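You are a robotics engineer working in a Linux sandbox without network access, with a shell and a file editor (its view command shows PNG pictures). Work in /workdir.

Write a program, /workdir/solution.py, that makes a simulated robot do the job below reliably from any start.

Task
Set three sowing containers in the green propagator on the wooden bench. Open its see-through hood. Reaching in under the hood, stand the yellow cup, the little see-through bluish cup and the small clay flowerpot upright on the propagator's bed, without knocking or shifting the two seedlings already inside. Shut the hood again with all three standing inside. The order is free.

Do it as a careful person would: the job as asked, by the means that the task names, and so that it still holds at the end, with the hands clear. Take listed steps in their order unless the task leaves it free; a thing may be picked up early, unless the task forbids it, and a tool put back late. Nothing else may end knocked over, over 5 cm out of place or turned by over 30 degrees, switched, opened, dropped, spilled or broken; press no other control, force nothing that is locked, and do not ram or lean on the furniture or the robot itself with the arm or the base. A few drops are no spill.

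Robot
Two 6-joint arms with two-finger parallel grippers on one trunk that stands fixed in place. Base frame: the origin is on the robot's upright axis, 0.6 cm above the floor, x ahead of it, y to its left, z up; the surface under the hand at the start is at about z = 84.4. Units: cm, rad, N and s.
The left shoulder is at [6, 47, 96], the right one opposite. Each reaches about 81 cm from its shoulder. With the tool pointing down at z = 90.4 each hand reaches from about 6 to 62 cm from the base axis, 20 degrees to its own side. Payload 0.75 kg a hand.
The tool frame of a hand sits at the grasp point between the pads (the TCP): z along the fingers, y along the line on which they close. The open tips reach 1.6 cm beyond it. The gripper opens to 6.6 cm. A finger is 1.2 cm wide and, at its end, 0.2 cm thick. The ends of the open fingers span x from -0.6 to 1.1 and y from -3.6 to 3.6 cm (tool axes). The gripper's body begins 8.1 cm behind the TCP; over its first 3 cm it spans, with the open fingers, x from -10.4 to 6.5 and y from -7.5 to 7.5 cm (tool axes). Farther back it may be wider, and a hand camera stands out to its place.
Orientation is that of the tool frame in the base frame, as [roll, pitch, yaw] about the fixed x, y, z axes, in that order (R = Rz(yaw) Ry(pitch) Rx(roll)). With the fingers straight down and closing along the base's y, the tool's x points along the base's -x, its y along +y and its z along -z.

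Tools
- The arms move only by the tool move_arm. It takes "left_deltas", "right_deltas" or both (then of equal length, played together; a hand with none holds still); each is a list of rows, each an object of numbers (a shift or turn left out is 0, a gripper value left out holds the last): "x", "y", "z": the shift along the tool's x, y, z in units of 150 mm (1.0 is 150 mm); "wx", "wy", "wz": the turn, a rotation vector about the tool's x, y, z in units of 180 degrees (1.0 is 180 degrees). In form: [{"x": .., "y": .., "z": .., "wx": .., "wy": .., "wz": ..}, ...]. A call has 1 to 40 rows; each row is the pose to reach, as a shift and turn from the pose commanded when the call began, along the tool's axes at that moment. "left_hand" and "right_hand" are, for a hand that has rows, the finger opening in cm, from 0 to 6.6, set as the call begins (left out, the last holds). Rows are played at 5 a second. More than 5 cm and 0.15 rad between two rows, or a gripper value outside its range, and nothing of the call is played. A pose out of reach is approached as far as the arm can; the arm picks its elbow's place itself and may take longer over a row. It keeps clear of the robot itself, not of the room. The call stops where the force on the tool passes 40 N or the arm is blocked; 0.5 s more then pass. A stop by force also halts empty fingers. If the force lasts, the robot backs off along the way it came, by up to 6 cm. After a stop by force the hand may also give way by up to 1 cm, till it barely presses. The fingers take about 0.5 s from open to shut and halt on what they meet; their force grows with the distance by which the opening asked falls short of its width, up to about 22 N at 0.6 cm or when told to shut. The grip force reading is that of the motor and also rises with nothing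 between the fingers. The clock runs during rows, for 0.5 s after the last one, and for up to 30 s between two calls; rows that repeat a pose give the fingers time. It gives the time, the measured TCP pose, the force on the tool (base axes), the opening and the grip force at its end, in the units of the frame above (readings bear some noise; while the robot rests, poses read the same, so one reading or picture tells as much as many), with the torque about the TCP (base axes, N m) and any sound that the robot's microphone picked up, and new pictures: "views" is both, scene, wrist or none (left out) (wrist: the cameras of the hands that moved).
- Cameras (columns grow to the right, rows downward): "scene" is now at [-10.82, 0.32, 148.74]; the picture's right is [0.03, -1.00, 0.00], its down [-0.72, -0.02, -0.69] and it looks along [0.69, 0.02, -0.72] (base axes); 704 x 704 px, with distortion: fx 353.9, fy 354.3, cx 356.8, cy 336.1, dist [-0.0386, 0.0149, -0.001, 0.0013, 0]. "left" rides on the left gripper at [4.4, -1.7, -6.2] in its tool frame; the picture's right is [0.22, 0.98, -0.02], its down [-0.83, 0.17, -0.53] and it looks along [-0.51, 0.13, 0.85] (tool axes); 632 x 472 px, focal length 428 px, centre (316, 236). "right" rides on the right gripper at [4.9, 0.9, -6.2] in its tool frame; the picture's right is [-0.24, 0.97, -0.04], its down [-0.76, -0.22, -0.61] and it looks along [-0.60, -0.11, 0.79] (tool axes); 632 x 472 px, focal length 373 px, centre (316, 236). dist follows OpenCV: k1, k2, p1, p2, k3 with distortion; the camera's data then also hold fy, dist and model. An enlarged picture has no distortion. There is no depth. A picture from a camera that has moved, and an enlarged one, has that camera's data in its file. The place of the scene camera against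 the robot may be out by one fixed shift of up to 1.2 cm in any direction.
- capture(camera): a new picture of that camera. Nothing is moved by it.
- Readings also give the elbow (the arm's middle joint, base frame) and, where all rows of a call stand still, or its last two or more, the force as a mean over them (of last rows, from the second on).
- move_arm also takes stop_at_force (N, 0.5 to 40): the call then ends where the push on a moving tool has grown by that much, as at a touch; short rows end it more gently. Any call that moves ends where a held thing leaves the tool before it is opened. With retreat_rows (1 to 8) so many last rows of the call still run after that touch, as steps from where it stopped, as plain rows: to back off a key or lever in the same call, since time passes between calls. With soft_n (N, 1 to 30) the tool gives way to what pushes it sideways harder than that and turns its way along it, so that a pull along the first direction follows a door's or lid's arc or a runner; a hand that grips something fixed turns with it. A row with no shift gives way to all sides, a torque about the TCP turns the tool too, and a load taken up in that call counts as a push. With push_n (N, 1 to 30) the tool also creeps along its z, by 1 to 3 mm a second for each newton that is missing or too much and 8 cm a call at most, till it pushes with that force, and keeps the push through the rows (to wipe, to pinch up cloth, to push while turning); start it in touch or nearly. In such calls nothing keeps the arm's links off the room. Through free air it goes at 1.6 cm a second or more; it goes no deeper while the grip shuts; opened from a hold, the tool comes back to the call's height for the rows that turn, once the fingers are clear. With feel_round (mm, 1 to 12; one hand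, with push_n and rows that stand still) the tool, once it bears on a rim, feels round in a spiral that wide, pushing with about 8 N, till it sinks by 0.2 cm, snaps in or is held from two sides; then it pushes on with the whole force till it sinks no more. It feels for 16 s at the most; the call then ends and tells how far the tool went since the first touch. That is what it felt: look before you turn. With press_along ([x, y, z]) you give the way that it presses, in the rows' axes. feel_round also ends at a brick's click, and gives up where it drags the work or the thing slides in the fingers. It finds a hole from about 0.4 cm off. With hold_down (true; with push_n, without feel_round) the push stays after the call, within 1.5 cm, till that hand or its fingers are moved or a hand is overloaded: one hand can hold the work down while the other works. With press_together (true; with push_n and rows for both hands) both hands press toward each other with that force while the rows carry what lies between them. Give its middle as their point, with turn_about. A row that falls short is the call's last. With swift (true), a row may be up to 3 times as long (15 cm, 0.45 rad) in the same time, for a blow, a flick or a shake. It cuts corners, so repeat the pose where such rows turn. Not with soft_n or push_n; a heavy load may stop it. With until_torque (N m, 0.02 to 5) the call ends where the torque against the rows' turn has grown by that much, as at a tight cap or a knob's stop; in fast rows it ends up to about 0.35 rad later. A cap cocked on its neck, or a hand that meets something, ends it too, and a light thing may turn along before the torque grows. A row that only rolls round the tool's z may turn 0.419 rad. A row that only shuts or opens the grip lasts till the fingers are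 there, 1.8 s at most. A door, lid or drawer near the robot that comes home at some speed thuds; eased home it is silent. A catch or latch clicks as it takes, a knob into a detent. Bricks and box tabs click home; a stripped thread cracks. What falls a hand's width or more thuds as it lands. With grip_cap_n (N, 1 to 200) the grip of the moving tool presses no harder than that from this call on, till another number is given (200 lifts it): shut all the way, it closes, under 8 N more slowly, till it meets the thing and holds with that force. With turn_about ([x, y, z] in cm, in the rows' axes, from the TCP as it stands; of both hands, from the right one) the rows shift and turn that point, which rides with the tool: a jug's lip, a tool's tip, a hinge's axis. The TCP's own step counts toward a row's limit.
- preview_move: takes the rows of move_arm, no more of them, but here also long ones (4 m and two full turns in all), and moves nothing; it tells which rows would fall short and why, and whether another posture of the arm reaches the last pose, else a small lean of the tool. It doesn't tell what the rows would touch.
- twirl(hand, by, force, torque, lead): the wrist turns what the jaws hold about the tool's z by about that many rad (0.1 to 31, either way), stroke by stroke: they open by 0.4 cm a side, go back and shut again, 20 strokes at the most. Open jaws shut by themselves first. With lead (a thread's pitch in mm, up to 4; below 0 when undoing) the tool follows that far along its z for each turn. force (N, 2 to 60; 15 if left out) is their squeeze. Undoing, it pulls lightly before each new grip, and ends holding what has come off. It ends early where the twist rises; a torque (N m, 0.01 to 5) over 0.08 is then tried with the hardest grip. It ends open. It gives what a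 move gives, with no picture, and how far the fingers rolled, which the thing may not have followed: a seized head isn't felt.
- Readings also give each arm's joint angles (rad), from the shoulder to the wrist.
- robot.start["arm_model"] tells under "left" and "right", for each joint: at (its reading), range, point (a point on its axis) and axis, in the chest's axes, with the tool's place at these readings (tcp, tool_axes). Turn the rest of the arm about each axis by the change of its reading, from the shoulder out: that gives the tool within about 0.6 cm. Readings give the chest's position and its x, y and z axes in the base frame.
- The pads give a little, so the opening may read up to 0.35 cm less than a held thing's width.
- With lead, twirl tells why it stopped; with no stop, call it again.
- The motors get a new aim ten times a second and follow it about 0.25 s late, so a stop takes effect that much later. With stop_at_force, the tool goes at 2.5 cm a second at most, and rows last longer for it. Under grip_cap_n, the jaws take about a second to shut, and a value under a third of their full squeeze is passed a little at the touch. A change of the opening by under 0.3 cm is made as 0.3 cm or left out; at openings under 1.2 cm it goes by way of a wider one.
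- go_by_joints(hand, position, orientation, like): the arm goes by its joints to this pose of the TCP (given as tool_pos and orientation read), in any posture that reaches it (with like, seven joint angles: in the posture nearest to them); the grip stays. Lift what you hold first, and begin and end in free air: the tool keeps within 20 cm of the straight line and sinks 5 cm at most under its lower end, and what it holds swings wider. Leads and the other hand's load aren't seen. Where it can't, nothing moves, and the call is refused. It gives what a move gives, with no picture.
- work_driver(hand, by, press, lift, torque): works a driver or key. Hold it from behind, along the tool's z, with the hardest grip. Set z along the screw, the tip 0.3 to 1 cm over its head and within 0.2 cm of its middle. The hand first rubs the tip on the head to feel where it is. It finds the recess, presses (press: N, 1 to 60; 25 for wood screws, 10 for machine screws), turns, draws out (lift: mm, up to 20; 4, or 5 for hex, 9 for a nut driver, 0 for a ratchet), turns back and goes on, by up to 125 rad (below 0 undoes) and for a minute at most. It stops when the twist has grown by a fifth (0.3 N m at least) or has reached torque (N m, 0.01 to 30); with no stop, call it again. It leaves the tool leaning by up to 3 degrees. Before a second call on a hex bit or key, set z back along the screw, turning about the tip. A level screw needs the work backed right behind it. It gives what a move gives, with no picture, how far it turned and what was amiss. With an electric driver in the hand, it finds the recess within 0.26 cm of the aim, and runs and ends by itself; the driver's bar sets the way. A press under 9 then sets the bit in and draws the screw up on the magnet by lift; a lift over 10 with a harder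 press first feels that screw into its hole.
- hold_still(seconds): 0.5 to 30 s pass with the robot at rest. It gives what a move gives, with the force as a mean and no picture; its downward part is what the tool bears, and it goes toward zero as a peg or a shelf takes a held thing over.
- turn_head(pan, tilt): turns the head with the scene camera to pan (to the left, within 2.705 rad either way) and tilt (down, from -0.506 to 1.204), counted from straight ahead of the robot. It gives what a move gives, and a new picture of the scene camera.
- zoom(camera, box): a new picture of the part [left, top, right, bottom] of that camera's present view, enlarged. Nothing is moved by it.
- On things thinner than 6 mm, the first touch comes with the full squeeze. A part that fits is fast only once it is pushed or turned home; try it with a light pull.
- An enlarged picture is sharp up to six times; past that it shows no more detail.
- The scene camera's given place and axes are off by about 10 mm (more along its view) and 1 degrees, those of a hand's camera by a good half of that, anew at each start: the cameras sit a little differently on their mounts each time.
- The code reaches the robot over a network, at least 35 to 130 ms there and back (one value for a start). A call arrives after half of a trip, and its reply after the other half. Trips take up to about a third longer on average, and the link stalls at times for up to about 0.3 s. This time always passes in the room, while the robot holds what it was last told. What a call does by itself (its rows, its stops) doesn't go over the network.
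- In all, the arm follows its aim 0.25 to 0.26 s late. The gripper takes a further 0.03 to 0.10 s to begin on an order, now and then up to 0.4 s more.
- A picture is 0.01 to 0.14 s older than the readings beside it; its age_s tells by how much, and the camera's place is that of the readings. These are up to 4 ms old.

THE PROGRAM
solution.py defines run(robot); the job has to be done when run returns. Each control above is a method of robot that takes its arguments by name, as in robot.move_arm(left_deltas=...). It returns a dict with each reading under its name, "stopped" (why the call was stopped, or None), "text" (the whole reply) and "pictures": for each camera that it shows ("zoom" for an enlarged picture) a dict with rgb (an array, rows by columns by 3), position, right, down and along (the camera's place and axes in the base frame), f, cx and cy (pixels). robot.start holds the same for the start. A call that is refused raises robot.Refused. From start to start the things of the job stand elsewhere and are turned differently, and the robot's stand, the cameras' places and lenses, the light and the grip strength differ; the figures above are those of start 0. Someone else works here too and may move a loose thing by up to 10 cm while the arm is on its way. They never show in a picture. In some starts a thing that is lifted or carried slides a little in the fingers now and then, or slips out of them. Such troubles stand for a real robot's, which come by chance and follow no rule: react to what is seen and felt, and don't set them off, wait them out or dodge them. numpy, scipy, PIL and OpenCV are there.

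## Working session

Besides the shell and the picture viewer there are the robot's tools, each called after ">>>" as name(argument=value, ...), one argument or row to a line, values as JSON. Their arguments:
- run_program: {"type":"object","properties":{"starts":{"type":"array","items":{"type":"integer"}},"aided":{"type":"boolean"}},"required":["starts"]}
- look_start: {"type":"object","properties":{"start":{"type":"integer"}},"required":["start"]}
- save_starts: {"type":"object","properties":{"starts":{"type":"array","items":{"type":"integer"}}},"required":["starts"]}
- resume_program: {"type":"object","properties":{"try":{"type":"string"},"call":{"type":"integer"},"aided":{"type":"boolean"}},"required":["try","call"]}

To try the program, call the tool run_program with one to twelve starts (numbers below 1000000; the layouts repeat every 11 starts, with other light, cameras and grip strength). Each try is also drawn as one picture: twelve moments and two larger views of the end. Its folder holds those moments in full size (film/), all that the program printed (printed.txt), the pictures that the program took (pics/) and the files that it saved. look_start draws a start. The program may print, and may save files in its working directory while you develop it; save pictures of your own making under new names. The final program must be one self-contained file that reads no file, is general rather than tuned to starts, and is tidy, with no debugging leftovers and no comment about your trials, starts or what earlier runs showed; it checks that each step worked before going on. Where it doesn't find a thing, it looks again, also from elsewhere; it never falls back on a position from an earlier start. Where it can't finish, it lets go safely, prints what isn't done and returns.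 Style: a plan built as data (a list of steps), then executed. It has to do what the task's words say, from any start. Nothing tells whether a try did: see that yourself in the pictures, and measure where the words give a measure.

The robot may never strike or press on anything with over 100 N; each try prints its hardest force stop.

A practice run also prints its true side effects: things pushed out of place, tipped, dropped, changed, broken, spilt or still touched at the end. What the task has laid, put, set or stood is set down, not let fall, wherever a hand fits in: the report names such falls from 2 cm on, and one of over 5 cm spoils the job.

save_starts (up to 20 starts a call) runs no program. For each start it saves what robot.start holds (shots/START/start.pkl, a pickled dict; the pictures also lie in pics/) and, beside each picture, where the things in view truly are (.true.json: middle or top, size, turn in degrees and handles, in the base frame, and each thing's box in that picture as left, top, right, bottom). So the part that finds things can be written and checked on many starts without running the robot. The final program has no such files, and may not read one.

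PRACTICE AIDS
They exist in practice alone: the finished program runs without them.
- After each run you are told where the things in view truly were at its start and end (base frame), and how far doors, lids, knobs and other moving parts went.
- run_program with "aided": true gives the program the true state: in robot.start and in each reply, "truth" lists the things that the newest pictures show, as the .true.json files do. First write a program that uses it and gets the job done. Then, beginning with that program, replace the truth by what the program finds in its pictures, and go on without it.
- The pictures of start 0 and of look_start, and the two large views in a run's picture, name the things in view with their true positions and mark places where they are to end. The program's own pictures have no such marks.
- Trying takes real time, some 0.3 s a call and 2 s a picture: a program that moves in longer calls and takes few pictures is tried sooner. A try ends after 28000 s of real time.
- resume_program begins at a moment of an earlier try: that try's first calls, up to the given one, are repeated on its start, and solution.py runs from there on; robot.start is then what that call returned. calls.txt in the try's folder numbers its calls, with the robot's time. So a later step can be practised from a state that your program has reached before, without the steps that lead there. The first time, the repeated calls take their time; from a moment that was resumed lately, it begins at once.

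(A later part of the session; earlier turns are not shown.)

```bash
cd /workdir; grep -v -e sighting -e ' propagator 0' -e overlap runs/016_start2/debug.txt | cut -c1-190 | tail -n +9 | head -130
```

```text
STEP take the hands clear | call 39 t 147.1 real 256
STEP look at the hood | call 39 t 147.1 real 256
  # hood -0.5 -0.0
STEP find the yellow cup | call 41 t 153.5 real 267
  #018 yellow cup 0.86 1.00 [-1.34  0.88 -0.    0.   -0.    0.05 -0.  ]
  # examined yellow mid [  1.66 -49.12   5.28] tilt 0 | true-est [-0.    0.52 -0.08] tilt 0 dr -0.01 0.81
STEP find the bluish cup | call 43 t 156.1 real 274
  #019 bluish cup 0.73 1.00 [-0.53  0.65 -0.   -0.   -0.    0.04 -0.  ]
  # examined bluish mid [-13.53 -25.35   3.16] tilt 0 | true-est [ 0.26  0.29 -0.06] tilt 0 dr -0.01 0.68
STEP find the clay flowerpot | call 45 t 158.1 real 280
  #020 clay flowerpot 0.73 1.00 [-2.15 -0.66 -0.   -0.   -0.    0.02 -0.  ]
  # examined clay f mid [  0.85 -35.66   3.4 ] tilt 0 | true-est [ 0.07  0.45 -0.  ] tilt 0 dr 0.01 0.65
STEP look round the containers | call 47 t 160.2 real 285
  # arrangement 31.5 31.6
  # planned bluish cup r 2.1 [ -5.8 -14.4] lean 33 flip 1
  # planned yellow cup r 7.4 [-3. -6.] lean 49 flip 0
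  # planned clay flowerpot l 12.1 [-5.  13.2] lean 33 flip 1 via (r 0.9 [-14. -29.] lean 33 flip 1)
STEP open the hood | call 57 t 183.2 real 392
  # swing 45 0.8456965346579968
  # swung [-12.8, 15.0, -14.7] 
  # hood 47.2 47.3
STEP pick up the bluish cup | call 70 t 250.6 real 488
  # move r 2.2 [ -5.8 -14.4] lean 33 flip 1
  #022 bluish cup 0.76 0.85 [ 0.18  0.36 -0.1   0.   -0.   -0.   -0.  ]
  # from hand bluish mid [-13.35 -25.     3.06] tilt 0 | true-est [ 0.09 -0.07  0.04] tilt 0 dr -0.01 0.76 0.9
  # gripped bluish mid [-13.35 -25.     3.06] tilt 0 | true-est [ 0.09 -0.07  0.14] tilt 1 dr -0.01 0.51
  #023 bluish cup 0.83 0.33 [ 0.04 -0.1  -0.09  0.01 -0.01 -0.   -0.  ]
  # from hand bluish mid [-13.32 -25.25   4.26] tilt 1 | true-est [ 0.06 -0.11  0.24] tilt 1 dr -0.01 0.83 0.9
  # lifted 0.51
STEP carry it to the bed | call 83 t 275.6 real 528
  # stand costs [1.42 1.63 2.14] [0. 0. 0.]
  # carry route 0.1 True
  # route right [[-13.0, -25.0, 1.0], [-13.0, -25.0, 4.0], [-13.0, -24.0, 8.0], [-12.0, -22.0, 8.0], [-11.0, -20.0, 8.0], [-10.0, -18.0, 8.0], [-8.0, -17.0, 7.0], [-6.0, -14.0, 6.0]]
  #024 bluish cup 0.85 0.32 [-0.02 -0.02  0.02 -0.   -0.    0.    0.  ]
  # from hand bluish mid [ -5.85 -14.36   9.62] tilt 0 | true-est [ 0.1  -0.07 -0.02] tilt 1 dr -0.01 0.85 0.91
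STEP stand it there | call 85 t 281.5 real 543
  # stand costs [1. 1. 1.] [0. 0. 0.]
  # lowered bluish mid [ -5.8  -14.4    8.16] tilt 0 | true-est [ 0.15 -0.03 -0.06] tilt 0 dr -0.01 [ 0.07  0.03 -0.07]
  # released bluish mid [ -5.8  -14.4    8.16] tilt 0 | true-est [ 0.15 -0.03 -0.06] tilt 0 dr -0.01
  #025 bluish cup 0.79 0.86 [ 0.09  0.06 -0.07  0.   -0.   -0.   -0.  ]
  # from hand bluish mid [ -5.69 -14.38   8.09] tilt 0 | true-est [ 0.04 -0.04  0.01] tilt 0 dr -0.01 0.79 0.87
STEP pick up the yellow cup | call 92 t 291.7 real 560
  # move r 8.1 [-3. -6.] lean 49 flip 0
  #026 yellow cup 0.71 0.38 [-0.24  0.98 -0.44  0.   -0.   -0.   -0.  ]
  # from hand yellow mid [  1.41 -48.14   4.84] tilt 0 | true-est [ 0.24 -0.47  0.36] tilt 0 dr -0.01 0.71 0.9
  # move r 8.1 [-3. -6.] lean 49 flip 0
  #027 yellow cup 0.69 0.48 [ 0.22 -0.51 -0.26 -0.    0.   -0.   -0.  ]
  # from hand yellow mid [  1.63 -48.65   4.58] tilt 0 | true-est [0.02 0.05 0.62] tilt 0 dr -0.01 0.69 0.9
  !! call 100 move_arm yellow drinking cup moved [  1.65 -48.6    5.2 ] -> [  2.05 -48.8    5.5 ] 6 tools [-44.27  73.53  22.96] [ -1.66 -50.66   9.89]
  # gripped yellow mid [  1.63 -48.65   4.58] tilt 0 | true-est [ 0.43 -0.15  0.92] tilt 6 dr -0.01 0.48
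  #028 yellow cup 0.90 0.11 [-0.27 -0.16  0.46  0.04 -0.09  0.    0.  ]
  # from hand yellow mid [  1.76 -48.53   6.47] tilt 6 | true-est [ 0.19 -0.16  0.43] tilt 6 dr -0.01 0.9 0.88
  # lifted 0.48
STEP carry it to the bed | call 102 t 311.4 real 592
  # stand costs [4.52 4.83 4.97] [0.08 0.08 0.08]
  # carry route 0.1 True
  # route right [[2.0, -48.0, 1.0], [-5.0, -43.0, 3.0], [-13.0, -37.0, 5.0], [-15.0, -30.0, 7.0], [-16.0, -23.0, 8.0], [-14.0, -15.0, 8.0], [-12.0, -9.0, 8.0], [-6.0, -6.0, 7.0]]
  #029 yellow cup 0.55 0.13 [ 0.18  0.05 -0.06 -0.01  0.02 -0.   -0.  ]
  # from hand yellow mid [-3.11 -6.18 11.34] tilt 3 | true-est [ 1.13 -0.28 -0.34] tilt 9 dr -0.01 0.55 0.74
STEP stand it there | call 105 t 322.3 real 618
  # stand costs [2.87 2.93 2.94] [0.04 0.05 0.03]
  # lowered yellow mid [-3.   -6.   10.28] tilt 0 | true-est [ 1.11 -0.36  0.42] tilt 9 dr -0.01 [-0.01  0.03  0.52]
  !! call 108 move_arm yellow drinking cup moved [-1.89 -6.36 10.7 ] -> [-1.49 -6.35 10.3 ] 2 tools [-44.27  73.53  22.96] [-3.67 -9.89 15.92]
  # released yellow mid [-3.   -6.   10.28] tilt 0 | true-est [ 1.61 -0.25 -0.08] tilt 0 dr -0.01
  !! call 110 move_arm yellow drinking cup moved [-1.39 -6.25 10.2 ] -> [-1.69 -6.36 10.2 ] 0 tools [-44.27  73.53  22.96] [-3.64 -9.86 15.95]
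  #030 yellow cup 0.71 0.47 [ 0.29 -0.93 -0.23  0.   -0.   -0.   -0.  ]
  # from hand yellow mid [-2.09 -6.33 10.05] tilt 0 | true-est [ 0.4  -0.03  0.15] tilt 0 dr -0.01 0.71 0.89
STEP pick up the clay flowerpot | call 111 t 331.7 real 635
  # move r 0.9 [-14. -29.] lean 33 flip 1
  #031 clay flowerpot 0.90 0.42 [-0.06  0.48 -0.21  0.   -0.   -0.   -0.  ]
  # from hand clay f mid [  0.79 -35.18   3.19] tilt 0 | true-est [ 0.13 -0.03  0.21] tilt 0 dr 0.01 0.9 0.57
  !! call 118 move_arm small clay flowerpot moved [  0.92 -35.21   3.4 ] -> [  0.91 -34.81   3.4 ] 2 tools [-44.27  73.53  22.96] [ -2.64 -34.5    5.66]
  # gripped clay f mid [  0.79 -35.18   3.19] tilt 0 | true-est [0.12 0.37 0.21] tilt 2 dr 0.01 1.06
  #032 clay flowerpot 0.35 0.17 [ 0.31 -0.05 -0.01  0.   -0.01 -0.   -0.  ]
  # from hand clay f mid [  0.86 -35.23   4.3 ] tilt 0 | true-est [-0.16  0.62  0.2 ] tilt 3 dr 0.01 0.35 0.28
  # TROUBLE Couldn't pick up the clay flowerpot: the clay flowerpot isn't in the fingers.
STEP let go | call 120 t 350.1 real 665
  !! call 121 move_arm small clay flowerpot moved [  0.71 -34.62   4.5 ] -> [  0.9  -34.11   3.4 ] 0 tools [-44.27  73.53  22.96] [ -2.79 -34.42   6.92]
STEP take the hands clear | call 122 t 355.1 real 672
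STEP look at the hood | call 123 t 363.2 real 684
  # hood 47.1 47.3
STEP find the yellow cup | call 125 t 364.4 real 689
  #034 yellow cup 0.80 1.00 [ 0.37 -0.11  0.   -0.   -0.    0.01 -0.  ]
  # examined yellow mid [-1.77 -6.1  10.1 ] tilt 0 | true-est [ 0.08 -0.25  0.1 ] tilt 0 dr -0.05 0.7
STEP find the bluish cup | call 127 t 366.7 real 695
  #035 bluish cup 0.78 1.00 [-0.12 -0.02 -0.    0.   -0.    0.   -0.  ]
  # examined bluish mid [ -5.81 -14.35   8.1 ] tilt 0 | true-est [ 0.16 -0.07 -0.  ] tilt 0 dr -0.02 0.7
STEP find the clay flowerpot | call 129 t 368.7 real 701
  #036 clay flowerpot 0.76 1.00 [ 0.18  0.44 -0.   -0.   -0.    0.   -0.  ]
  # examined clay f mid [  0.96 -34.74   3.2 ] tilt 0 | true-est [-0.07  0.63  0.2 ] tilt 0 dr 0.00 0.66
  # arrangement 14.1 14.1
  # planned clay flowerpot l 12.3 [-5.  13.2] lean 33 flip 1 via (r 0.9 [-14. -29.] lean 33 flip 1)
STEP pick up the clay flowerpot | call 131 t 370.9 real 746
  # move r 0.9 [-14. -29.] lean 33 flip 1
  #037 clay flowerpot 0.87 0.38 [-0.19  0.68 -0.09  0.    0.   -0.   -0.  ]
  # from hand clay f mid [  0.77 -34.07   3.11] tilt 0 | true-est [ 0.12 -0.05  0.29] tilt 0 dr 0.00 0.87 0.55
  !! call 138 move_arm small clay flowerpot moved [  0.9  -34.11   3.4 ] -> [  0.79 -33.82   3.5 ] 2 tools [-44.26  73.49  22.9 ] [ -2.72 -33.32   5.51]
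  # gripped clay f mid [  0.77 -34.07   3.11] tilt 0 | true-est [0.02 0.25 0.39] tilt 2 dr 0.00 1.02
  #038 clay flowerpot 0.83 0.18 [-0.18  0.24  0.09  0.02 -0.01  0.    0.  ]
  # from hand clay f mid [  0.34 -33.94   4.33] tilt 1 | true-est [ 0.16 -0.09  0.27] tilt 2 dr 0.00 0.83 0.34
  # TROUBLE Couldn't pick up the clay flowerpot: the clay flowerpot isn't in the fingers.
STEP let go | call 140 t 419.6 real 810
  !! call 141 move_arm small clay flowerpot moved [  0.49 -34.02   4.6 ] -> [  0.8  -34.32   3.4 ] 0 tools [-44.26  73.49  22.9 ] [ -2.87 -33.45   6.69]
STEP take the hands clear | call 142 t 424.5 real 818
STEP look at the hood | call 143 t 430.2 real 827
  # hood 47.2 47.3
STEP find the yellow cup | call 145 t 431.6 real 832
  #040 yellow cup 0.80 1.00 [-0.01 -0.02  0.   -0.   -0.   -0.   -0.  ]
  # examined yellow mid [-1.76 -6.12 10.1 ] tilt 0 | true-est [ 0.07 -0.23  0.1 ] tilt 0 dr -0.05 0.71
STEP find the bluish cup | call 147 t 433.6 real 837
  #041 bluish cup 0.79 1.00 [ 0.    0.02 -0.    0.   -0.   -0.   -0.  ]
  # examined bluish mid [ -5.8  -14.34   8.1 ] tilt 0 | true-est [ 0.15 -0.09 -0.  ] tilt 0 dr -0.02 0.7
STEP find the clay flowerpot | call 149 t 435.5 real 842
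  #042 clay flowerpot 0.76 1.00 [ 0.23 -0.8   0.   -0.   -0.    0.   -0.  ]
  # examined clay f mid [  1.   -34.87   3.11] tilt 0 | true-est [-0.2   0.55  0.29] tilt 0 dr -0.00 0.66
  # arrangement 14.1 14.1
  # planned clay flowerpot l 12.3 [-5.  13.2] lean 33 flip 1 via (r 0.9 [-14. -29.] lean 33 flip 1)
STEP pick up the clay flowerpot | call 151 t 437.7 real 886
  # move r 0.9 [-14. -29.] lean 33 flip 1
  !! call 153 move_arm small clay flowerpot moved [  0.8  -34.32   3.4 ] -> [ -3.89 -40.8    3.4 ] 0 tools [-44.26  73.49  22.9 ] [ -0.78 -61.92  59.7 ]
  #043 clay flowerpot 0.12 0.53 [-1.29  0.5   0.04  0.    0.    0.    0.  ]
  # from hand clay f mid [ -0.29 -34.37   3.15] tilt 0 | true-est [-3.6  -6.43  0.25] tilt 0 dr -0.00 0.12 0.07
  # lost
  #044 clay flowerpot 0.11 1.00 [ 1.48 -2.56  0.   -0.    0.    0.    0.  ]
  #045 clay flowerpot 0.22 1.00 [ 0.01  3.8   5.16 -0.07 -0.    0.03  0.  ]
  #046 clay flowerpot 0.19 1.00 [ 0.01  1.03  5.84  0.13 -0.01  0.04  0.  ]
  #047 clay flowerpot 0.10 1.00 [ 0.01 -2.7  -1.69  0.22  0.01 -0.    0.  ]
  #048 clay flowerpot 0.09 1.00 [-0.    0.42  1.21 -0.09  0.   -0.   -0.  ]
  # examined clay f mid [ -2.86 -39.87   4.2 ] tilt 80 | true-est [-1.03 -0.93 -0.8 ] tilt 0 dr -0.14 0.14
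  #049 clay flowerpot 0.73 1.00 [ 0.04  0.75 -0.   -0.   -0.    0.02 -0.  ]
```

```bash
cd /workdir && ls && wc -l src/*.py dev/*.py && cat build.sh
```

```text
build.sh
dev
mont.py
pics
runs
shots
sim2.sh
solution.py
src
start0
tab.py
   183 src/a_geometry.py
   224 src/b_vision.py
   223 src/c_things.py
   217 src/d_arm.py
   139 src/e_route.py
   160 src/f_find.py
    87 src/g_calibrate.py
   163 src/h_pots.py
   135 src/i_survey.py
   243 src/j_choose.py
   200 src/k_act.py
    98 src/l_run.py
    19 dev/c1.py
    77 dev/core0.py
    32 dev/e1.py
    24 dev/e2.py
    16 dev/e3.py
    65 dev/exp1.py
    38 dev/exp2.py
    97 dev/f1.py
    19 dev/f2.py
    22 dev/f3.py
    36 dev/f4.py
    12 dev/f5.py
    24 dev/f6.py
    44 dev/g1.py
     4 dev/g2.py
     7 dev/g3.py
     9 dev/g4.py
    19 dev/g5.py
    10 dev/g6.py
     7 dev/g7.py
    28 dev/h1.py
     7 dev/h2.py
    33 dev/h3.py
    12 dev/h4.py
    12 dev/h5.py
    20 dev/h6.py
    15 dev/h7.py
    12 dev/load.py
    43 dev/sim.py
    17 dev/v1.py
     8 dev/v2.py
    69 dev/x_common.py
  2929 total
#!/bin/bash
# build.sh [experiment]: with an experiment or "debug", keeps the debugging hooks
cd /workdir
if [ -z "$1" ]; then cat src/*.py | grep -v '^ *DEBUG(' > solution.py
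elif [ "$1" = debug ]; then cat src/*.py dev/x_common.py > solution.py
else cat src/*.py dev/x_common.py "$1" > solution.py; fi
python3 -c "import ast;ast.parse(open('solution.py').read())" && wc -l solution.py
```

```bash
cd /workdir && cat src/a_geometry.py src/b_vision.py src/c_things.py
```

```text
import copy
import itertools
from dataclasses import dataclass, field, replace

import cv2
import numpy as np
from scipy import ndimage
from scipy.sparse import csgraph
from scipy.spatial.transform import Rotation

# --------------------------------------------------------------------------------------
# Frames (4 x 4 matrices, singly or in stacks; cm and rad)
# --------------------------------------------------------------------------------------

X, Y, Z = 0, 1, 2


def turn(axis, angle):
    """The frame turned about one of its axes."""
    angle = np.asarray(angle, float)
    frame = np.tile(np.eye(4), angle.shape + (1, 1))
    i, j = (axis + 1) % 3, (axis + 2) % 3
    frame[..., i, i] = frame[..., j, j] = np.cos(angle)
    frame[..., j, i] = np.sin(angle)
    frame[..., i, j] = -frame[..., j, i]
    return frame


def shift(x=0.0, y=0.0, z=0.0):
    """The frame shifted along its axes."""
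    offset = np.stack(np.broadcast_arrays(x, y, z), -1)
    frame = np.tile(np.eye(4), offset.shape[:-1] + (1, 1))
    frame[..., :3, 3] = offset
    return frame


def frame_of(motion):
    """The frame for six numbers: a shift and a rotation vector."""
    motion = np.array(motion, float)
    frame = shift(motion[..., 0], motion[..., 1], motion[..., 2])
    frame[..., :3, :3] = Rotation.from_rotvec(motion[..., 3:6]).as_matrix()
    return frame


def motion_of(frame):
    """The shift and rotation vector of a frame."""
    rotation = Rotation.from_matrix(frame[..., :3, :3]).as_rotvec()
    return np.concatenate([frame[..., :3, 3], rotation], -1)


def inverse(frame):
    return np.linalg.inv(frame)


def place(frame, points):
    """Points given in a frame, in the frame's parent."""
    return np.asarray(points, float) @ frame[:3, :3].T + frame[:3, 3]


def spread_over(frames, points):
    """The same points given in each of a stack of frames, in the frames' parent."""
    return points @ frames[..., :3, :3].mT + frames[..., None, :3, 3]


def local(frame, points):
    """Points given in a frame's parent, in the frame."""
    return (np.asarray(points, float) - frame[:3, 3]) @ frame[:3, :3]


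def dot(a, b):
    return np.einsum("...i,...i", a, b)


def length(vectors):
    return np.sqrt(dot(vectors, vectors))


def unit(vectors):
    return vectors / np.maximum(length(vectors), 1e-9)[..., None]


def wrap(angle):
    return (angle + np.pi) % (2 * np.pi) - np.pi


def grid(*axes):
    """All combinations of the axes' values, as rows."""
    return np.stack(np.meshgrid(*axes, indexing="ij"), -1).reshape(-1, len(axes)).astype(float)


def slopes(function, x, step=1e-4):
    """The function's value at x, and its derivatives along a new last axis."""
    value = function(x)
    return value, np.stack([(function(x + d) - value) / step for d in step * np.eye(len(x))], -1)


def box_distance(points, low, high):
    beyond = np.maximum(np.asarray(low) - points, points - np.asarray(high))
    most = np.maximum(np.maximum(beyond[..., X], beyond[..., Y]), beyond[..., Z])
    return length(np.maximum(beyond, 0)) + np.minimum(most, 0)


def rod_distance(points, start, end):
    along, offsets = end - start, points - start
    share = np.clip(dot(offsets, along) / dot(along, along), 0, 1)
    return length(offsets - share[..., None] * along)


# --------------------------------------------------------------------------------------
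# The arms' kinematics and shape
# --------------------------------------------------------------------------------------

SIDES = {"left": 1, "right": -1}
UPPER_ARM, FOREARM, HAND, ELBOW_BEND = 30.585, 30.0, 19.98, 0.196
JOINT_RANGE = np.array([[-2.2, 2.2], [-1.65, 1.12], [0.45, 2.98],
                        [-2.93, 2.93], [-1.72, 2.05], [-2.93, 2.93]])
WRIST_TO_TOOL = shift(x=HAND) @ turn(Y, np.pi / 2)

# Balls (x, y, z, radius) that cover one finger, from its pad outward, and the gripper's body.
FINGER_BALLS = np.array([(0.25, 0.1, 1.2, 0.5)] + [
    (0.15 + side * x, y, z, radius) for side in (1, -1) for x, y, z, radius in
    [(0.6, 0.3, 0.0, 0.55), (1.15, 0.6, -1.5, 0.75), (1.65, 0.9, -3.2, 1.0),
     (1.7, 1.0, -5.0, 1.2)]])
FINGER_HULL = np.array([(x, y, z) for xs, ys, z in [((-0.3, 0.8), (0, 0.2), 1.6),
                                                    ((-2.6, 2.2), (0.4, 2.3), -4.4),
                                                    ((1.5, 2.9), (0.4, 2.3), -4.6)]
                        for x in xs for y in ys])
BODY_BALLS = np.array(
    [(x, y, -7.9, 1.75) for x in (-0.9, 0.9) for y in (-6.4, -3.8, -1.3, 1.3, 3.8, 6.4)]
    + [(-2.8, 0, -8.7, 1.6), (-1.6, 0, -10.8, 3.0), (-5.5, 0, -11.7, 2.0), (-9, 1, -11, 2.6),
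       (-9, -1, -11, 2.6), (0, 0, -14.5, 3.3), (0, 0, -17.5, 3.4)])


def links(q):
    """The elbow's and wrist's places and the tool's frame, from the shoulder, at joints q."""
    q = np.moveaxis(np.asarray(q, float), -1, 0)
    elbow = turn(Z, q[0]) @ turn(Y, q[1] + ELBOW_BEND) @ shift(z=UPPER_ARM)
    wrist = elbow @ turn(Y, q[2] - ELBOW_BEND - np.pi / 2) @ shift(x=FOREARM)
    tool = wrist @ turn(X, q[3]) @ turn(Y, q[4]) @ turn(X, q[5]) @ WRIST_TO_TOOL
    return elbow[..., :3, 3], wrist[..., :3, 3], tool


def joints_for(tool):
    """Joint angles for a tool frame, with the wrist bent as at the start; NaN if none."""
    wrist = tool @ inverse(WRIST_TO_TOOL)
    x, y, z = np.moveaxis(wrist[..., :3, 3], -1, 0)
    span = x * x + y * y + z * z
    with np.errstate(invalid="ignore"):
        lift = np.arccos((UPPER_ARM ** 2 + span - FOREARM ** 2) / (2 * UPPER_ARM * np.sqrt(span)))
        fold = np.arccos((span - UPPER_ARM ** 2 - FOREARM ** 2) / (2 * UPPER_ARM * FOREARM))
        q = [np.arctan2(y, x), np.arctan2(np.hypot(x, y), z) - lift - ELBOW_BEND, fold + ELBOW_BEND]
        rest = turn(Y, np.pi / 2 - q[1] - q[2]) @ turn(Z, -q[0]) @ wrist
        q += [np.arctan2(rest[..., 1, 0], -rest[..., 2, 0]),
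              np.arccos(np.clip(rest[..., 0, 0], -1, 1)),
              np.arctan2(rest[..., 0, 1], rest[..., 0, 2])]
    return np.stack(q, -1)


def in_range(q, spare=0.0):
    return ((q >= JOINT_RANGE[:, 0] + spare) & (q <= JOINT_RANGE[:, 1] - spare)).all(-1)


def loads(q):
    """Roughly the torque (N m) that the arm's own weight puts on each joint."""
    q = np.asarray(q, float)
    elbow, wrist, tool = links(q)
    hand = tool[..., :3, 3] - 10.5 * tool[..., :3, Z] - 1.5 * tool[..., :3, X]
    forearm = 0.4 * elbow + 0.6 * wrist
    across = turn(Z, q[..., 0])[..., :3, Y]
    along = unit(wrist - elbow)
    wrist_axis = np.cos(q[..., 3:4]) * across + np.sin(q[..., 3:4]) * np.cross(along, across)

    def about(axis, *weighted_levers):
        return (np.cross(sum(weighted_levers), [0, 0, -0.0981]) * axis).sum(-1)

    return np.stack([0 * q[..., 0],
                     about(across, 0.55 * elbow, 0.75 * forearm, 0.75 * hand),
                     about(across, 0.75 * (forearm - elbow), 0.75 * (hand - elbow)),
                     about(along, 0.75 * (hand - wrist)),
                     about(wrist_axis, 0.75 * (hand - wrist)),
                     about(tool[..., :3, Z], 0.75 * (hand - wrist))], -1)


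# --------------------------------------------------------------------------------------
# Pictures, and the fitting of outlines to them
# --------------------------------------------------------------------------------------

DIRECTIONS = 8


def camera_frame(picture):
    """A picture's camera as a frame: x to the right, y down, z along its view."""
    frame = np.eye(4)
    frame[:3] = np.transpose([picture[key] for key in ("right", "down", "along", "position")])
    return frame_of(motion_of(frame))


def direction_index(normals):
    angles = np.arctan2(normals[:, 1], normals[:, 0])
    return np.rint(angles * DIRECTIONS / np.pi).astype(int) % DIRECTIONS


class View:
    """A picture together with the frame in which its camera is believed to be."""

    def __init__(self, picture, frame):
        self.frame = frame
        self.focal = np.array([picture["f"], picture.get("fy", picture["f"])])
        self.centre = np.array([picture["cx"], picture["cy"]])
        self.distortion = picture.get("dist")
        self.size = np.array(picture["rgb"].shape[1::-1])
        self.rgb = cv2.GaussianBlur(np.asarray(picture["rgb"], np.float32), (0, 0), 1.1)
        red, green, blue = np.moveaxis(np.log(self.rgb + 25), -1, 0)
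        self.tone = np.dstack([(red + green + blue) / 4, 1.6 * (red - green),
                               0.5 * (red + green) - blue])
        self.hidden = np.zeros(self.rgb.shape[:2], np.uint8)
        self._edge_distances = None

    @property
    def eye(self):
        return self.frame[:3, 3]

    def pixels(self, points, frame=None):
        """Where points show; those behind the camera fall far outside the picture."""
        seen = local(self.frame if frame is None else frame, points)
        flat = seen[..., :2] / np.maximum(seen[..., 2:], 1e-3)
        if self.distortion is not None:
            k1, k2, p1, p2, k3 = self.distortion
            x, y = np.moveaxis(np.clip(flat, -2, 2), -1, 0)
            r = x * x + y * y
            bulge = k1 * r + k2 * r * r + k3 * r ** 3
            flat = flat + (r < 3.5)[..., None] * np.stack(
                [x * bulge + 2 * p1 * x * y + p2 * (r + 2 * x * x),
                 y * bulge + p1 * (r + 2 * y * y) + 2 * p2 * x * y], -1)
        return self.centre + self.focal * flat

    def at(self, image, pixels):
        """An image's values at the nearest pixels."""
        index = np.clip(np.rint(pixels), 0, self.size - 1).astype(int)
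        return image[index[..., 1], index[..., 0]]

    def shows(self, pixels):
        inside = ((pixels >= 3) & (pixels < self.size - 3)).all(-1)
        return inside & (self.at(self.hidden, pixels) == 0)

    def hide_balls(self, centres, radii):
        """Leaves out of all fits what these balls cover."""
        depths = local(self.frame, centres)[:, Z]
        for pixel, depth, radius in zip(self.pixels(centres), depths, radii):
            if depth > radius and np.abs(pixel).max() < 3000:
                size = int(self.focal[0] * radius / depth) + 3
                cv2.circle(self.hidden, (int(pixel[0]), int(pixel[1])), size, 1, -1)

    def hull(self, points):
        return cv2.convexHull(np.int32(np.clip(self.pixels(points), -9000, 9000)))

    def hide_hull(self, points, border):
        """Leaves out of all fits what a convex body covers, and a border of some pixels."""
        if local(self.frame, points)[:, Z].min() > 0.2:
            hull = self.hull(points)
            cv2.fillConvexPoly(self.hidden, hull, 1)
            cv2.polylines(self.hidden, [hull], True, 1, 2 * border + 1)

    def edge_distances(self):
        """For each direction of edges, every pixel's distance from the nearest such edge."""
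        if self._edge_distances is None:
            smooth = cv2.GaussianBlur(self.tone, (0, 0), 1.0)
            dx, dy = (cv2.Sobel(smooth, cv2.CV_32F, i, 1 - i) / 8 for i in (1, 0))
            xx, xy, yy = (dx * dx).sum(-1), (dx * dy).sum(-1), (dy * dy).sum(-1)
            strength, angle = np.sqrt(xx + yy), 0.5 * np.arctan2(2 * xy, xx - yy)
            floor = 1e4 * max(0.008, 2.2 * np.median(strength))
            edges = cv2.Canny(np.int16(1e4 * strength * np.cos(angle)),
                              np.int16(1e4 * strength * np.sin(angle)),
                              floor, 1.7 * floor, L2gradient=True) > 0
            self._edge_distances = np.stack([
                cv2.distanceTransform(
                    np.uint8(~(edges & (np.abs(wrap(2 * (angle - direction))) < 0.7))),
                    cv2.DIST_L2, 3)
                for direction in np.arange(DIRECTIONS) * np.pi / DIRECTIONS])
        return self._edge_distances

    def edge_match(self, outline):
        """How well an outline lies on edges as it is (0 to 1); what is hidden counts a little."""
        here = self.pixels(outline[:, :3])
        along = self.pixels(outline[:, :3] + 0.01 * outline[:, 3:6]) - here
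        gaps = self.at(np.moveaxis(self.edge_distances(), 0, -1), here)
        gaps = gaps[np.arange(len(here)), direction_index(along[:, ::-1] * [1, -1])]
        match = np.where(self.shows(here), np.exp(-gaps ** 2 / 32), 0.3)
        return np.average(match, weights=outline[:, 6])

    def nearest_edges(self, pixels, normals, reach):
        """How far along each normal the best edge lies, and how clear it is (0 to 1)."""
        offsets = np.arange(-reach - 1.5, reach + 1.6, 0.5)
        grid = pixels[:, None] + normals[:, None] * offsets[:, None]
        sideways = normals[:, None, ::-1] * [1, -1]
        profile = np.mean([cv2.remap(self.tone, np.float32(grid + k * sideways), None,
                                     cv2.INTER_LINEAR, borderMode=cv2.BORDER_REPLICATE)
                           for k in (-3, -1.5, 0, 1.5, 3)], 0)
        step = length(profile[:, 4:] - profile[:, :-4])
        peaks = step[:, 1:-1] * (step[:, 1:-1] >= np.maximum(step[:, 2:], step[:, :-2]))
        clear = peaks ** 2 / (peaks ** 2 + 0.03 ** 2)
        offsets = offsets[3:-3]
        best = np.argmax(np.sqrt(peaks) * clear * np.exp(-0.5 * (offsets / reach) ** 2), 1)
        return offsets[best], clear[np.arange(len(best)), best]


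# An outline is an array of rows: a point, the edge's direction there, and a weight that
# is 0 where the edge doesn't show.

def straight_edge(start, end, count, weight=1.0):
    start, end = np.array(start, float), np.array(end, float)
    rows = np.empty((count, 7))
    rows[:, :3] = start + (end - start) * ((np.arange(count) + 0.5) / count)[:, None]
    rows[:, 3:6], rows[:, 6] = unit(end - start), weight
    return rows


def round_edge(radius, height, angles, weight=1.0):
    cos, sin = np.cos(angles), np.sin(angles)
    return np.stack(np.broadcast_arrays(radius * cos, radius * sin, height, -sin, cos, 0.0,
                                        weight), -1)


def rod_edges(start, end, radius, eye, count, outward=np.zeros(3)):
    """Both flanks of a rod; with outward, only those that face outward along each axis."""
    start, end = np.array(start, float), np.array(end, float)
    flank = radius * unit(np.cross(end - start, eye - start))
    return [straight_edge(start + n, end + n, count, (n * outward > -1e-9).all())
            for n in (flank, -flank)]


def carried(frame, outline):
    """An outline given in a frame, in the frame's parent."""
    return np.c_[place(frame, outline[:, :3]), outline[:, 3:6] @ frame[:3, :3].T, outline[:, 6]]


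@dataclass
class Fit:
    values: np.ndarray
    information: np.ndarray  # what the picture alone tells about the values
    support: float           # the share of the visible outline that lies on edges
    visible: float           # the share of the outline that is in the picture


def fit_outline(view, model, spread, search=True):
    """Finds the values for which model(values), an outline and a camera frame, fits a view.

    The values are expected near 0, with the given standard deviations.
    """
    spread = np.array(spread, float)

    def pixels(u):
        outline, frame = model(u * spread)
        return view.pixels(outline[:, :3], frame)

    def linearised(u):
        outline, frame = model(u * spread)
        here, slope = slopes(pixels, u)
        along = unit(view.pixels(outline[:, :3] + 0.01 * outline[:, 3:6], frame) - here)
        seen = (outline[:, 6] > 0) & view.shows(here)
        share = outline[seen, 6].sum() / outline[:, 6].sum()
        return here[seen], slope[seen], along[seen, ::-1] * [1, -1], outline[seen, 6], share

    def refined(u):
        for reach in (8, 5, 3, 2, 2):
            here, slope, normals, weights, share = linearised(u)
            if len(here) < 12:
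                return Fit(u * spread, np.zeros((len(u), len(u))), 0.0, share)
            offsets, clear = view.nearest_edges(here, normals, reach)
            across, step = np.einsum("ni,nik->nk", normals, slope), 0 * u
            for _ in range(4):
                trust = weights * clear / (1 + ((offsets - across @ step) / (0.3 * reach)) ** 2)
                information = 0.5 * across.T @ (across * trust[:, None])
                step = np.linalg.solve(information + np.eye(len(u)),
                                       0.5 * across.T @ (trust * offsets) - u)
            u = u + step
        support = np.average(clear * np.exp(-(offsets - across @ step) ** 2 / 3), weights=weights)
        return Fit(u * spread, information / np.outer(spread, spread), support, share)

    def searched(u, blurs, random):
        """An annealed random search on the distances to edges."""
        here, slope, normals, weights, _ = linearised(u)
        if len(here) < 12:
            return u
        directions = direction_index(normals)
        motion = np.einsum("nik,nil->kl", slope, slope) / len(here)
        best = u[None]
        for scatter, blur in zip(blurs, blurs[1:]):
            root = np.linalg.cholesky(inverse(np.eye(len(u)) + motion / scatter ** 2))
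            trials = best[random.integers(len(best), size=2000)]
            trials = np.vstack([best, trials + random.normal(size=trials.shape) @ root.T])
            moved = here + np.tensordot(trials - u, slope, (1, 2))
            index = np.clip(moved + 0.5, 0, view.size - 1).astype(int)
            gaps = view.edge_distances()[directions, index[..., 1], index[..., 0]]
            cost = np.minimum(gaps / (2 * blur), 1) @ weights / weights.sum()
            best = trials[np.argsort(cost + 0.003 * (trials ** 2).sum(1))[:40]]
        return best[0]

    starts = [np.zeros(len(spread))]
    if search:
        random = np.random.default_rng(0)
        for blurs in ((1e3, 16, 11, 8), (1e3, 8, 8, 6), (1e3, 5, 5, 4)):
            starts.append(searched(searched(starts[0], blurs, random), (6, 4, 3, 2), random))
    return max(map(refined, starts),
               key=lambda fit: fit.support - 0.003 * ((fit.values / spread) ** 2).sum())


# --------------------------------------------------------------------------------------
# The things of the job. The world's frame is the propagator's: it lies on the bench
# under the middle of the bed, with x toward the hinge and z up.
# --------------------------------------------------------------------------------------

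BED_HEIGHT, BED_HALF = 5.0, np.array([11.0, 19.0])
BASE_LOW, BASE_HIGH = np.array([-13.0, -21.0, 0.0]), np.array([13.0, 21.0, BED_HEIGHT])
BASE_ROUNDING, CONTROLS_DEPTH = 0.6, 2.8
HOOD_LOW, HOOD_HIGH = np.array([-12.5, -20.5, 5.2]), np.array([12.5, 20.5, 20.1])
HINGE, HANDLE = np.array([12.8, 0.0, 6.0]), np.array([-15.75, 0.0, 12.05])
HANDLE_HALF, HANDLE_RADIUS, HOOD_WALL = 5.0, 0.48, 0.3
HOOD_OPEN = np.radians(48)


def box_corners(low, high):
    return grid(*zip(low, high))


def box_edges(low, high):
    """The twelve edges of a box, each as its two ends."""
    return [(a, b) for a, b in itertools.combinations(box_corners(low, high), 2)
            if (a != b).sum() == 1]


def hood_frame(angle):
    return shift(*HINGE) @ turn(Y, angle) @ shift(*-HINGE)


def base_outline(eye):
    low, high = BASE_LOW + BASE_ROUNDING, BASE_HIGH - BASE_ROUNDING
    return np.vstack([edge for a, b in box_edges(low, high) for edge in
                      rod_edges(a, b, BASE_ROUNDING, eye, 4 + int(length(b - a) / 2),
                                a + b - low - high)])


def hood_outline(angle, eye):
    eye = local(hood_frame(angle), eye)
    edges = [straight_edge(a, b, int(length(b - a) / 2), 0.5)
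             for a, b in box_edges(HOOD_LOW, HOOD_HIGH)]
    bar = np.array([0, HANDLE_HALF - 1, 0])
    edges += rod_edges(HANDLE - bar, HANDLE + bar, HANDLE_RADIUS, eye, 10)
    for y in (HANDLE_HALF, -HANDLE_HALF):
        edges += rod_edges(HANDLE + [1, y, 0], HANDLE + [2.8, y, 0], HANDLE_RADIUS, eye, 4)
    return carried(hood_frame(angle), np.vstack(edges))


def propagator_outline(angle, eye):
    return np.vstack([base_outline(eye), hood_outline(angle, eye)])


def base_distance(points):
    return box_distance(points, BASE_LOW - [CONTROLS_DEPTH, 0, 0], BASE_HIGH)


def hood_distance(points, angle):
    """The distance from the hood's walls and roof."""
    points = local(hood_frame(angle), points)
    points[..., :2] = np.abs(points[..., :2])
    return np.min([box_distance(points, np.where(axis, HOOD_HIGH - HOOD_WALL, HOOD_LOW), HOOD_HIGH)
                   for axis in np.eye(3)], 0)


def handle_distance(points, angle):
    half = np.array([0, HANDLE_HALF, 0]) + HANDLE_RADIUS
    return box_distance(local(hood_frame(angle), points), HANDLE - half,
                        np.r_[HOOD_LOW[X], HANDLE[1:]] + half)


@dataclass(frozen=True)
class Kind:
    """A kind of conical pot. Its true size is measured; its proportions are these."""
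    name: str
    radius: float   # typical, at the rim
    height: float   # in rim radii
    profile: tuple  # cones, each (height, radius) below and above, as shares of the rim's
    wall: float     # its thickness in cm
    tint: tuple     # its tone less that of the bench's wood

    def standing(self, foot):
        return Pot(self, shift(*foot), self.radius, self.radius * self.height)


CONTAINERS = (
    Kind("yellow cup", 3.82, 2.63, ((0, 0.785, 1, 1),), 0.32, (-0.15, 0.0, 0.73)),
    Kind("bluish cup", 3.03, 2.0, ((0, 0.807, 1, 1),), 0.3, (0.0, -0.41, -0.44)),
    Kind("clay flowerpot", 3.8, 1.75, ((0, 0.704, 0.8, 0.925), (0.8, 0.99, 1, 1)), 0.4,
         (-0.43, 0.45, 0.15)))
SEEDLING = Kind("seedling", 3.3, 1.9, ((0, 0.72, 1, 1),), 0.2, (-0.6, -0.3, -0.35))


@dataclass(frozen=True, eq=False)
class Pot:
    """A container or a seedling's pot; its frame lies in the middle of its foot."""
    kind: Kind
    frame: np.ndarray
    radius: float
    height: float

    @property
    def foot(self):
        return self.frame[:3, 3]

    @property
    def middle(self):
        return place(self.frame, [0, 0, self.height / 2])

    @property
    def foot_radius(self):
        return self.radius * self.kind.profile[0][1]

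    @property
    def tilt(self):
        return np.arccos(np.clip(self.frame[Z, Z], -1, 1))

    def at(self, frame):
        return replace(self, frame=frame)

    def lying(self, ground, heading):
        """The pot on its side, with its middle over a point of the ground."""
        taper = np.arctan2(self.radius - self.foot_radius, self.height)
        return self.at(shift(*ground) @ shift(z=self.radius_at(self.height / 2)) @ turn(Z, heading)
                       @ turn(Y, np.pi / 2 - taper) @ shift(z=-self.height / 2))

    def varied(self, values):
        """The pot shifted (three values), tilted about its rim (two), scaled and stretched."""
        rim = shift(z=self.height)
        return Pot(self.kind, self.frame @ rim @ frame_of([*values[:5], 0]) @ inverse(rim),
                   self.radius * (1 + values[5]), self.height * (1 + values[5] + values[6]))

    def radius_at(self, z):
        return np.interp(z, [0, self.height], [self.foot_radius, self.radius])

    def distance(self, points):
        points = local(self.frame, points)
        z = points[..., Z]
        out = length(points[..., :2]) - self.radius_at(z)
        up = np.maximum(z - self.height, -z)
        return np.hypot(np.maximum(out, 0), np.maximum(up, 0)) + np.minimum(np.maximum(out, up), 0)

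    def rings(self, shares=(0, 0.5, 1), count=10, grow=0.0):
        """Points round its wall, in its own frame."""
        angles = np.arange(count) * 2 * np.pi / count
        return np.vstack([round_edge(self.radius_at(z) + grow, z, angles)[:, :3]
                          for z in np.multiply(shares, self.height)])

    def outline(self, eye):
        eye = local(self.frame, eye)
        facing, far = np.arctan2(eye[Y], eye[X]), length(eye[:2])
        cones = np.multiply(self.kind.profile, [self.height, self.radius] * 2)
        edges = []
        for z0, r0, z1, r1 in cones:
            half = np.arccos(np.clip((r0 + (r1 - r0) * (eye[Z] - z0) / (z1 - z0)) / far, -1, 0.98))
            angles = facing + half * np.linspace(-1, 1, 20)
            low, high = round_edge(r0, z0, angles, half > 0.3), round_edge(r1, z1, angles)
            edges += [low] + [straight_edge(low[i, :3], high[i, :3], 2 + round(13 * share),
                                            half > 0.3)
                              for i in (0, -1) for share in [(z1 - z0) / self.height]]
        around = np.linspace(-np.pi, np.pi, 48, endpoint=False)
        from_above = eye[Z] > self.height
        edges.append(round_edge(self.radius, self.height, facing + around,
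                                from_above | (np.abs(around) < half)))
        edges.append(round_edge(self.radius - self.kind.wall, self.height, facing + around[::2],
                                0.6 * from_above))
        return carried(self.frame, np.vstack(edges))


class Clutter:
    """Whatever else stands on the bench, as filled cells of a grid over it."""
    CORNER, CELL, SHAPE = np.array([-30.0, -150.0, 0.0]), 1.5, (64, 140, 32)

    def __init__(self, filled, bare):
        self.filled, self.bare = filled, bare
        self.distances = self.CELL * ndimage.distance_transform_edt(~filled)
        self.rooms = self.CELL * ndimage.distance_transform_edt(bare)

    @classmethod
    def centres(cls):
        return cls.CORNER + cls.CELL * np.moveaxis(np.indices(cls.SHAPE), 0, -1)

    def look_up(self, table, points):
        cells = np.moveaxis((points - self.CORNER) / self.CELL, -1, 0)[:table.ndim]
        return ndimage.map_coordinates(table, cells, order=1, mode="nearest")

    def distance(self, points):
        outside = box_distance(points, self.CORNER, self.CORNER + self.CELL * np.array(self.SHAPE))
        return np.hypot(self.look_up(self.distances, points), np.maximum(outside, 0))

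    def room(self, points):
        """How far the bench was seen to be bare round these points."""
        return self.look_up(self.rooms, points)


@dataclass(frozen=True)
class Scene:
    """What the arms have to keep clear of."""
    hood_angle: float = 0.0
    containers: dict = field(default_factory=dict)
    seedlings: tuple = ()
    clutter: Clutter = None

    def with_pot(self, pot):
        return replace(self, containers={**self.containers, pot.kind: pot})

    def without(self, *kinds):
        return replace(self, containers={kind: pot for kind, pot in self.containers.items()
                                         if kind not in kinds})

    def support_distance(self, points):
        return np.minimum(points[..., Z], base_distance(points))

    def thing_distance(self, points):
        """The distance from all but bench and base, less an allowance for delicate things."""
        distances = [hood_distance(points, self.hood_angle),
                     handle_distance(points, self.hood_angle)]
        distances += [pot.distance(points) for pot in self.containers.values()]
        for pot in self.seedlings:
            leaves = place(pot.frame, [0, 0, pot.height + 1.5])
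            distances += [pot.distance(points) - 0.5, length(points - leaves) - 2.5]
        if self.clutter:
            distances.append(self.clutter.distance(points) - 1.5)
        return np.min(distances, 0)
```

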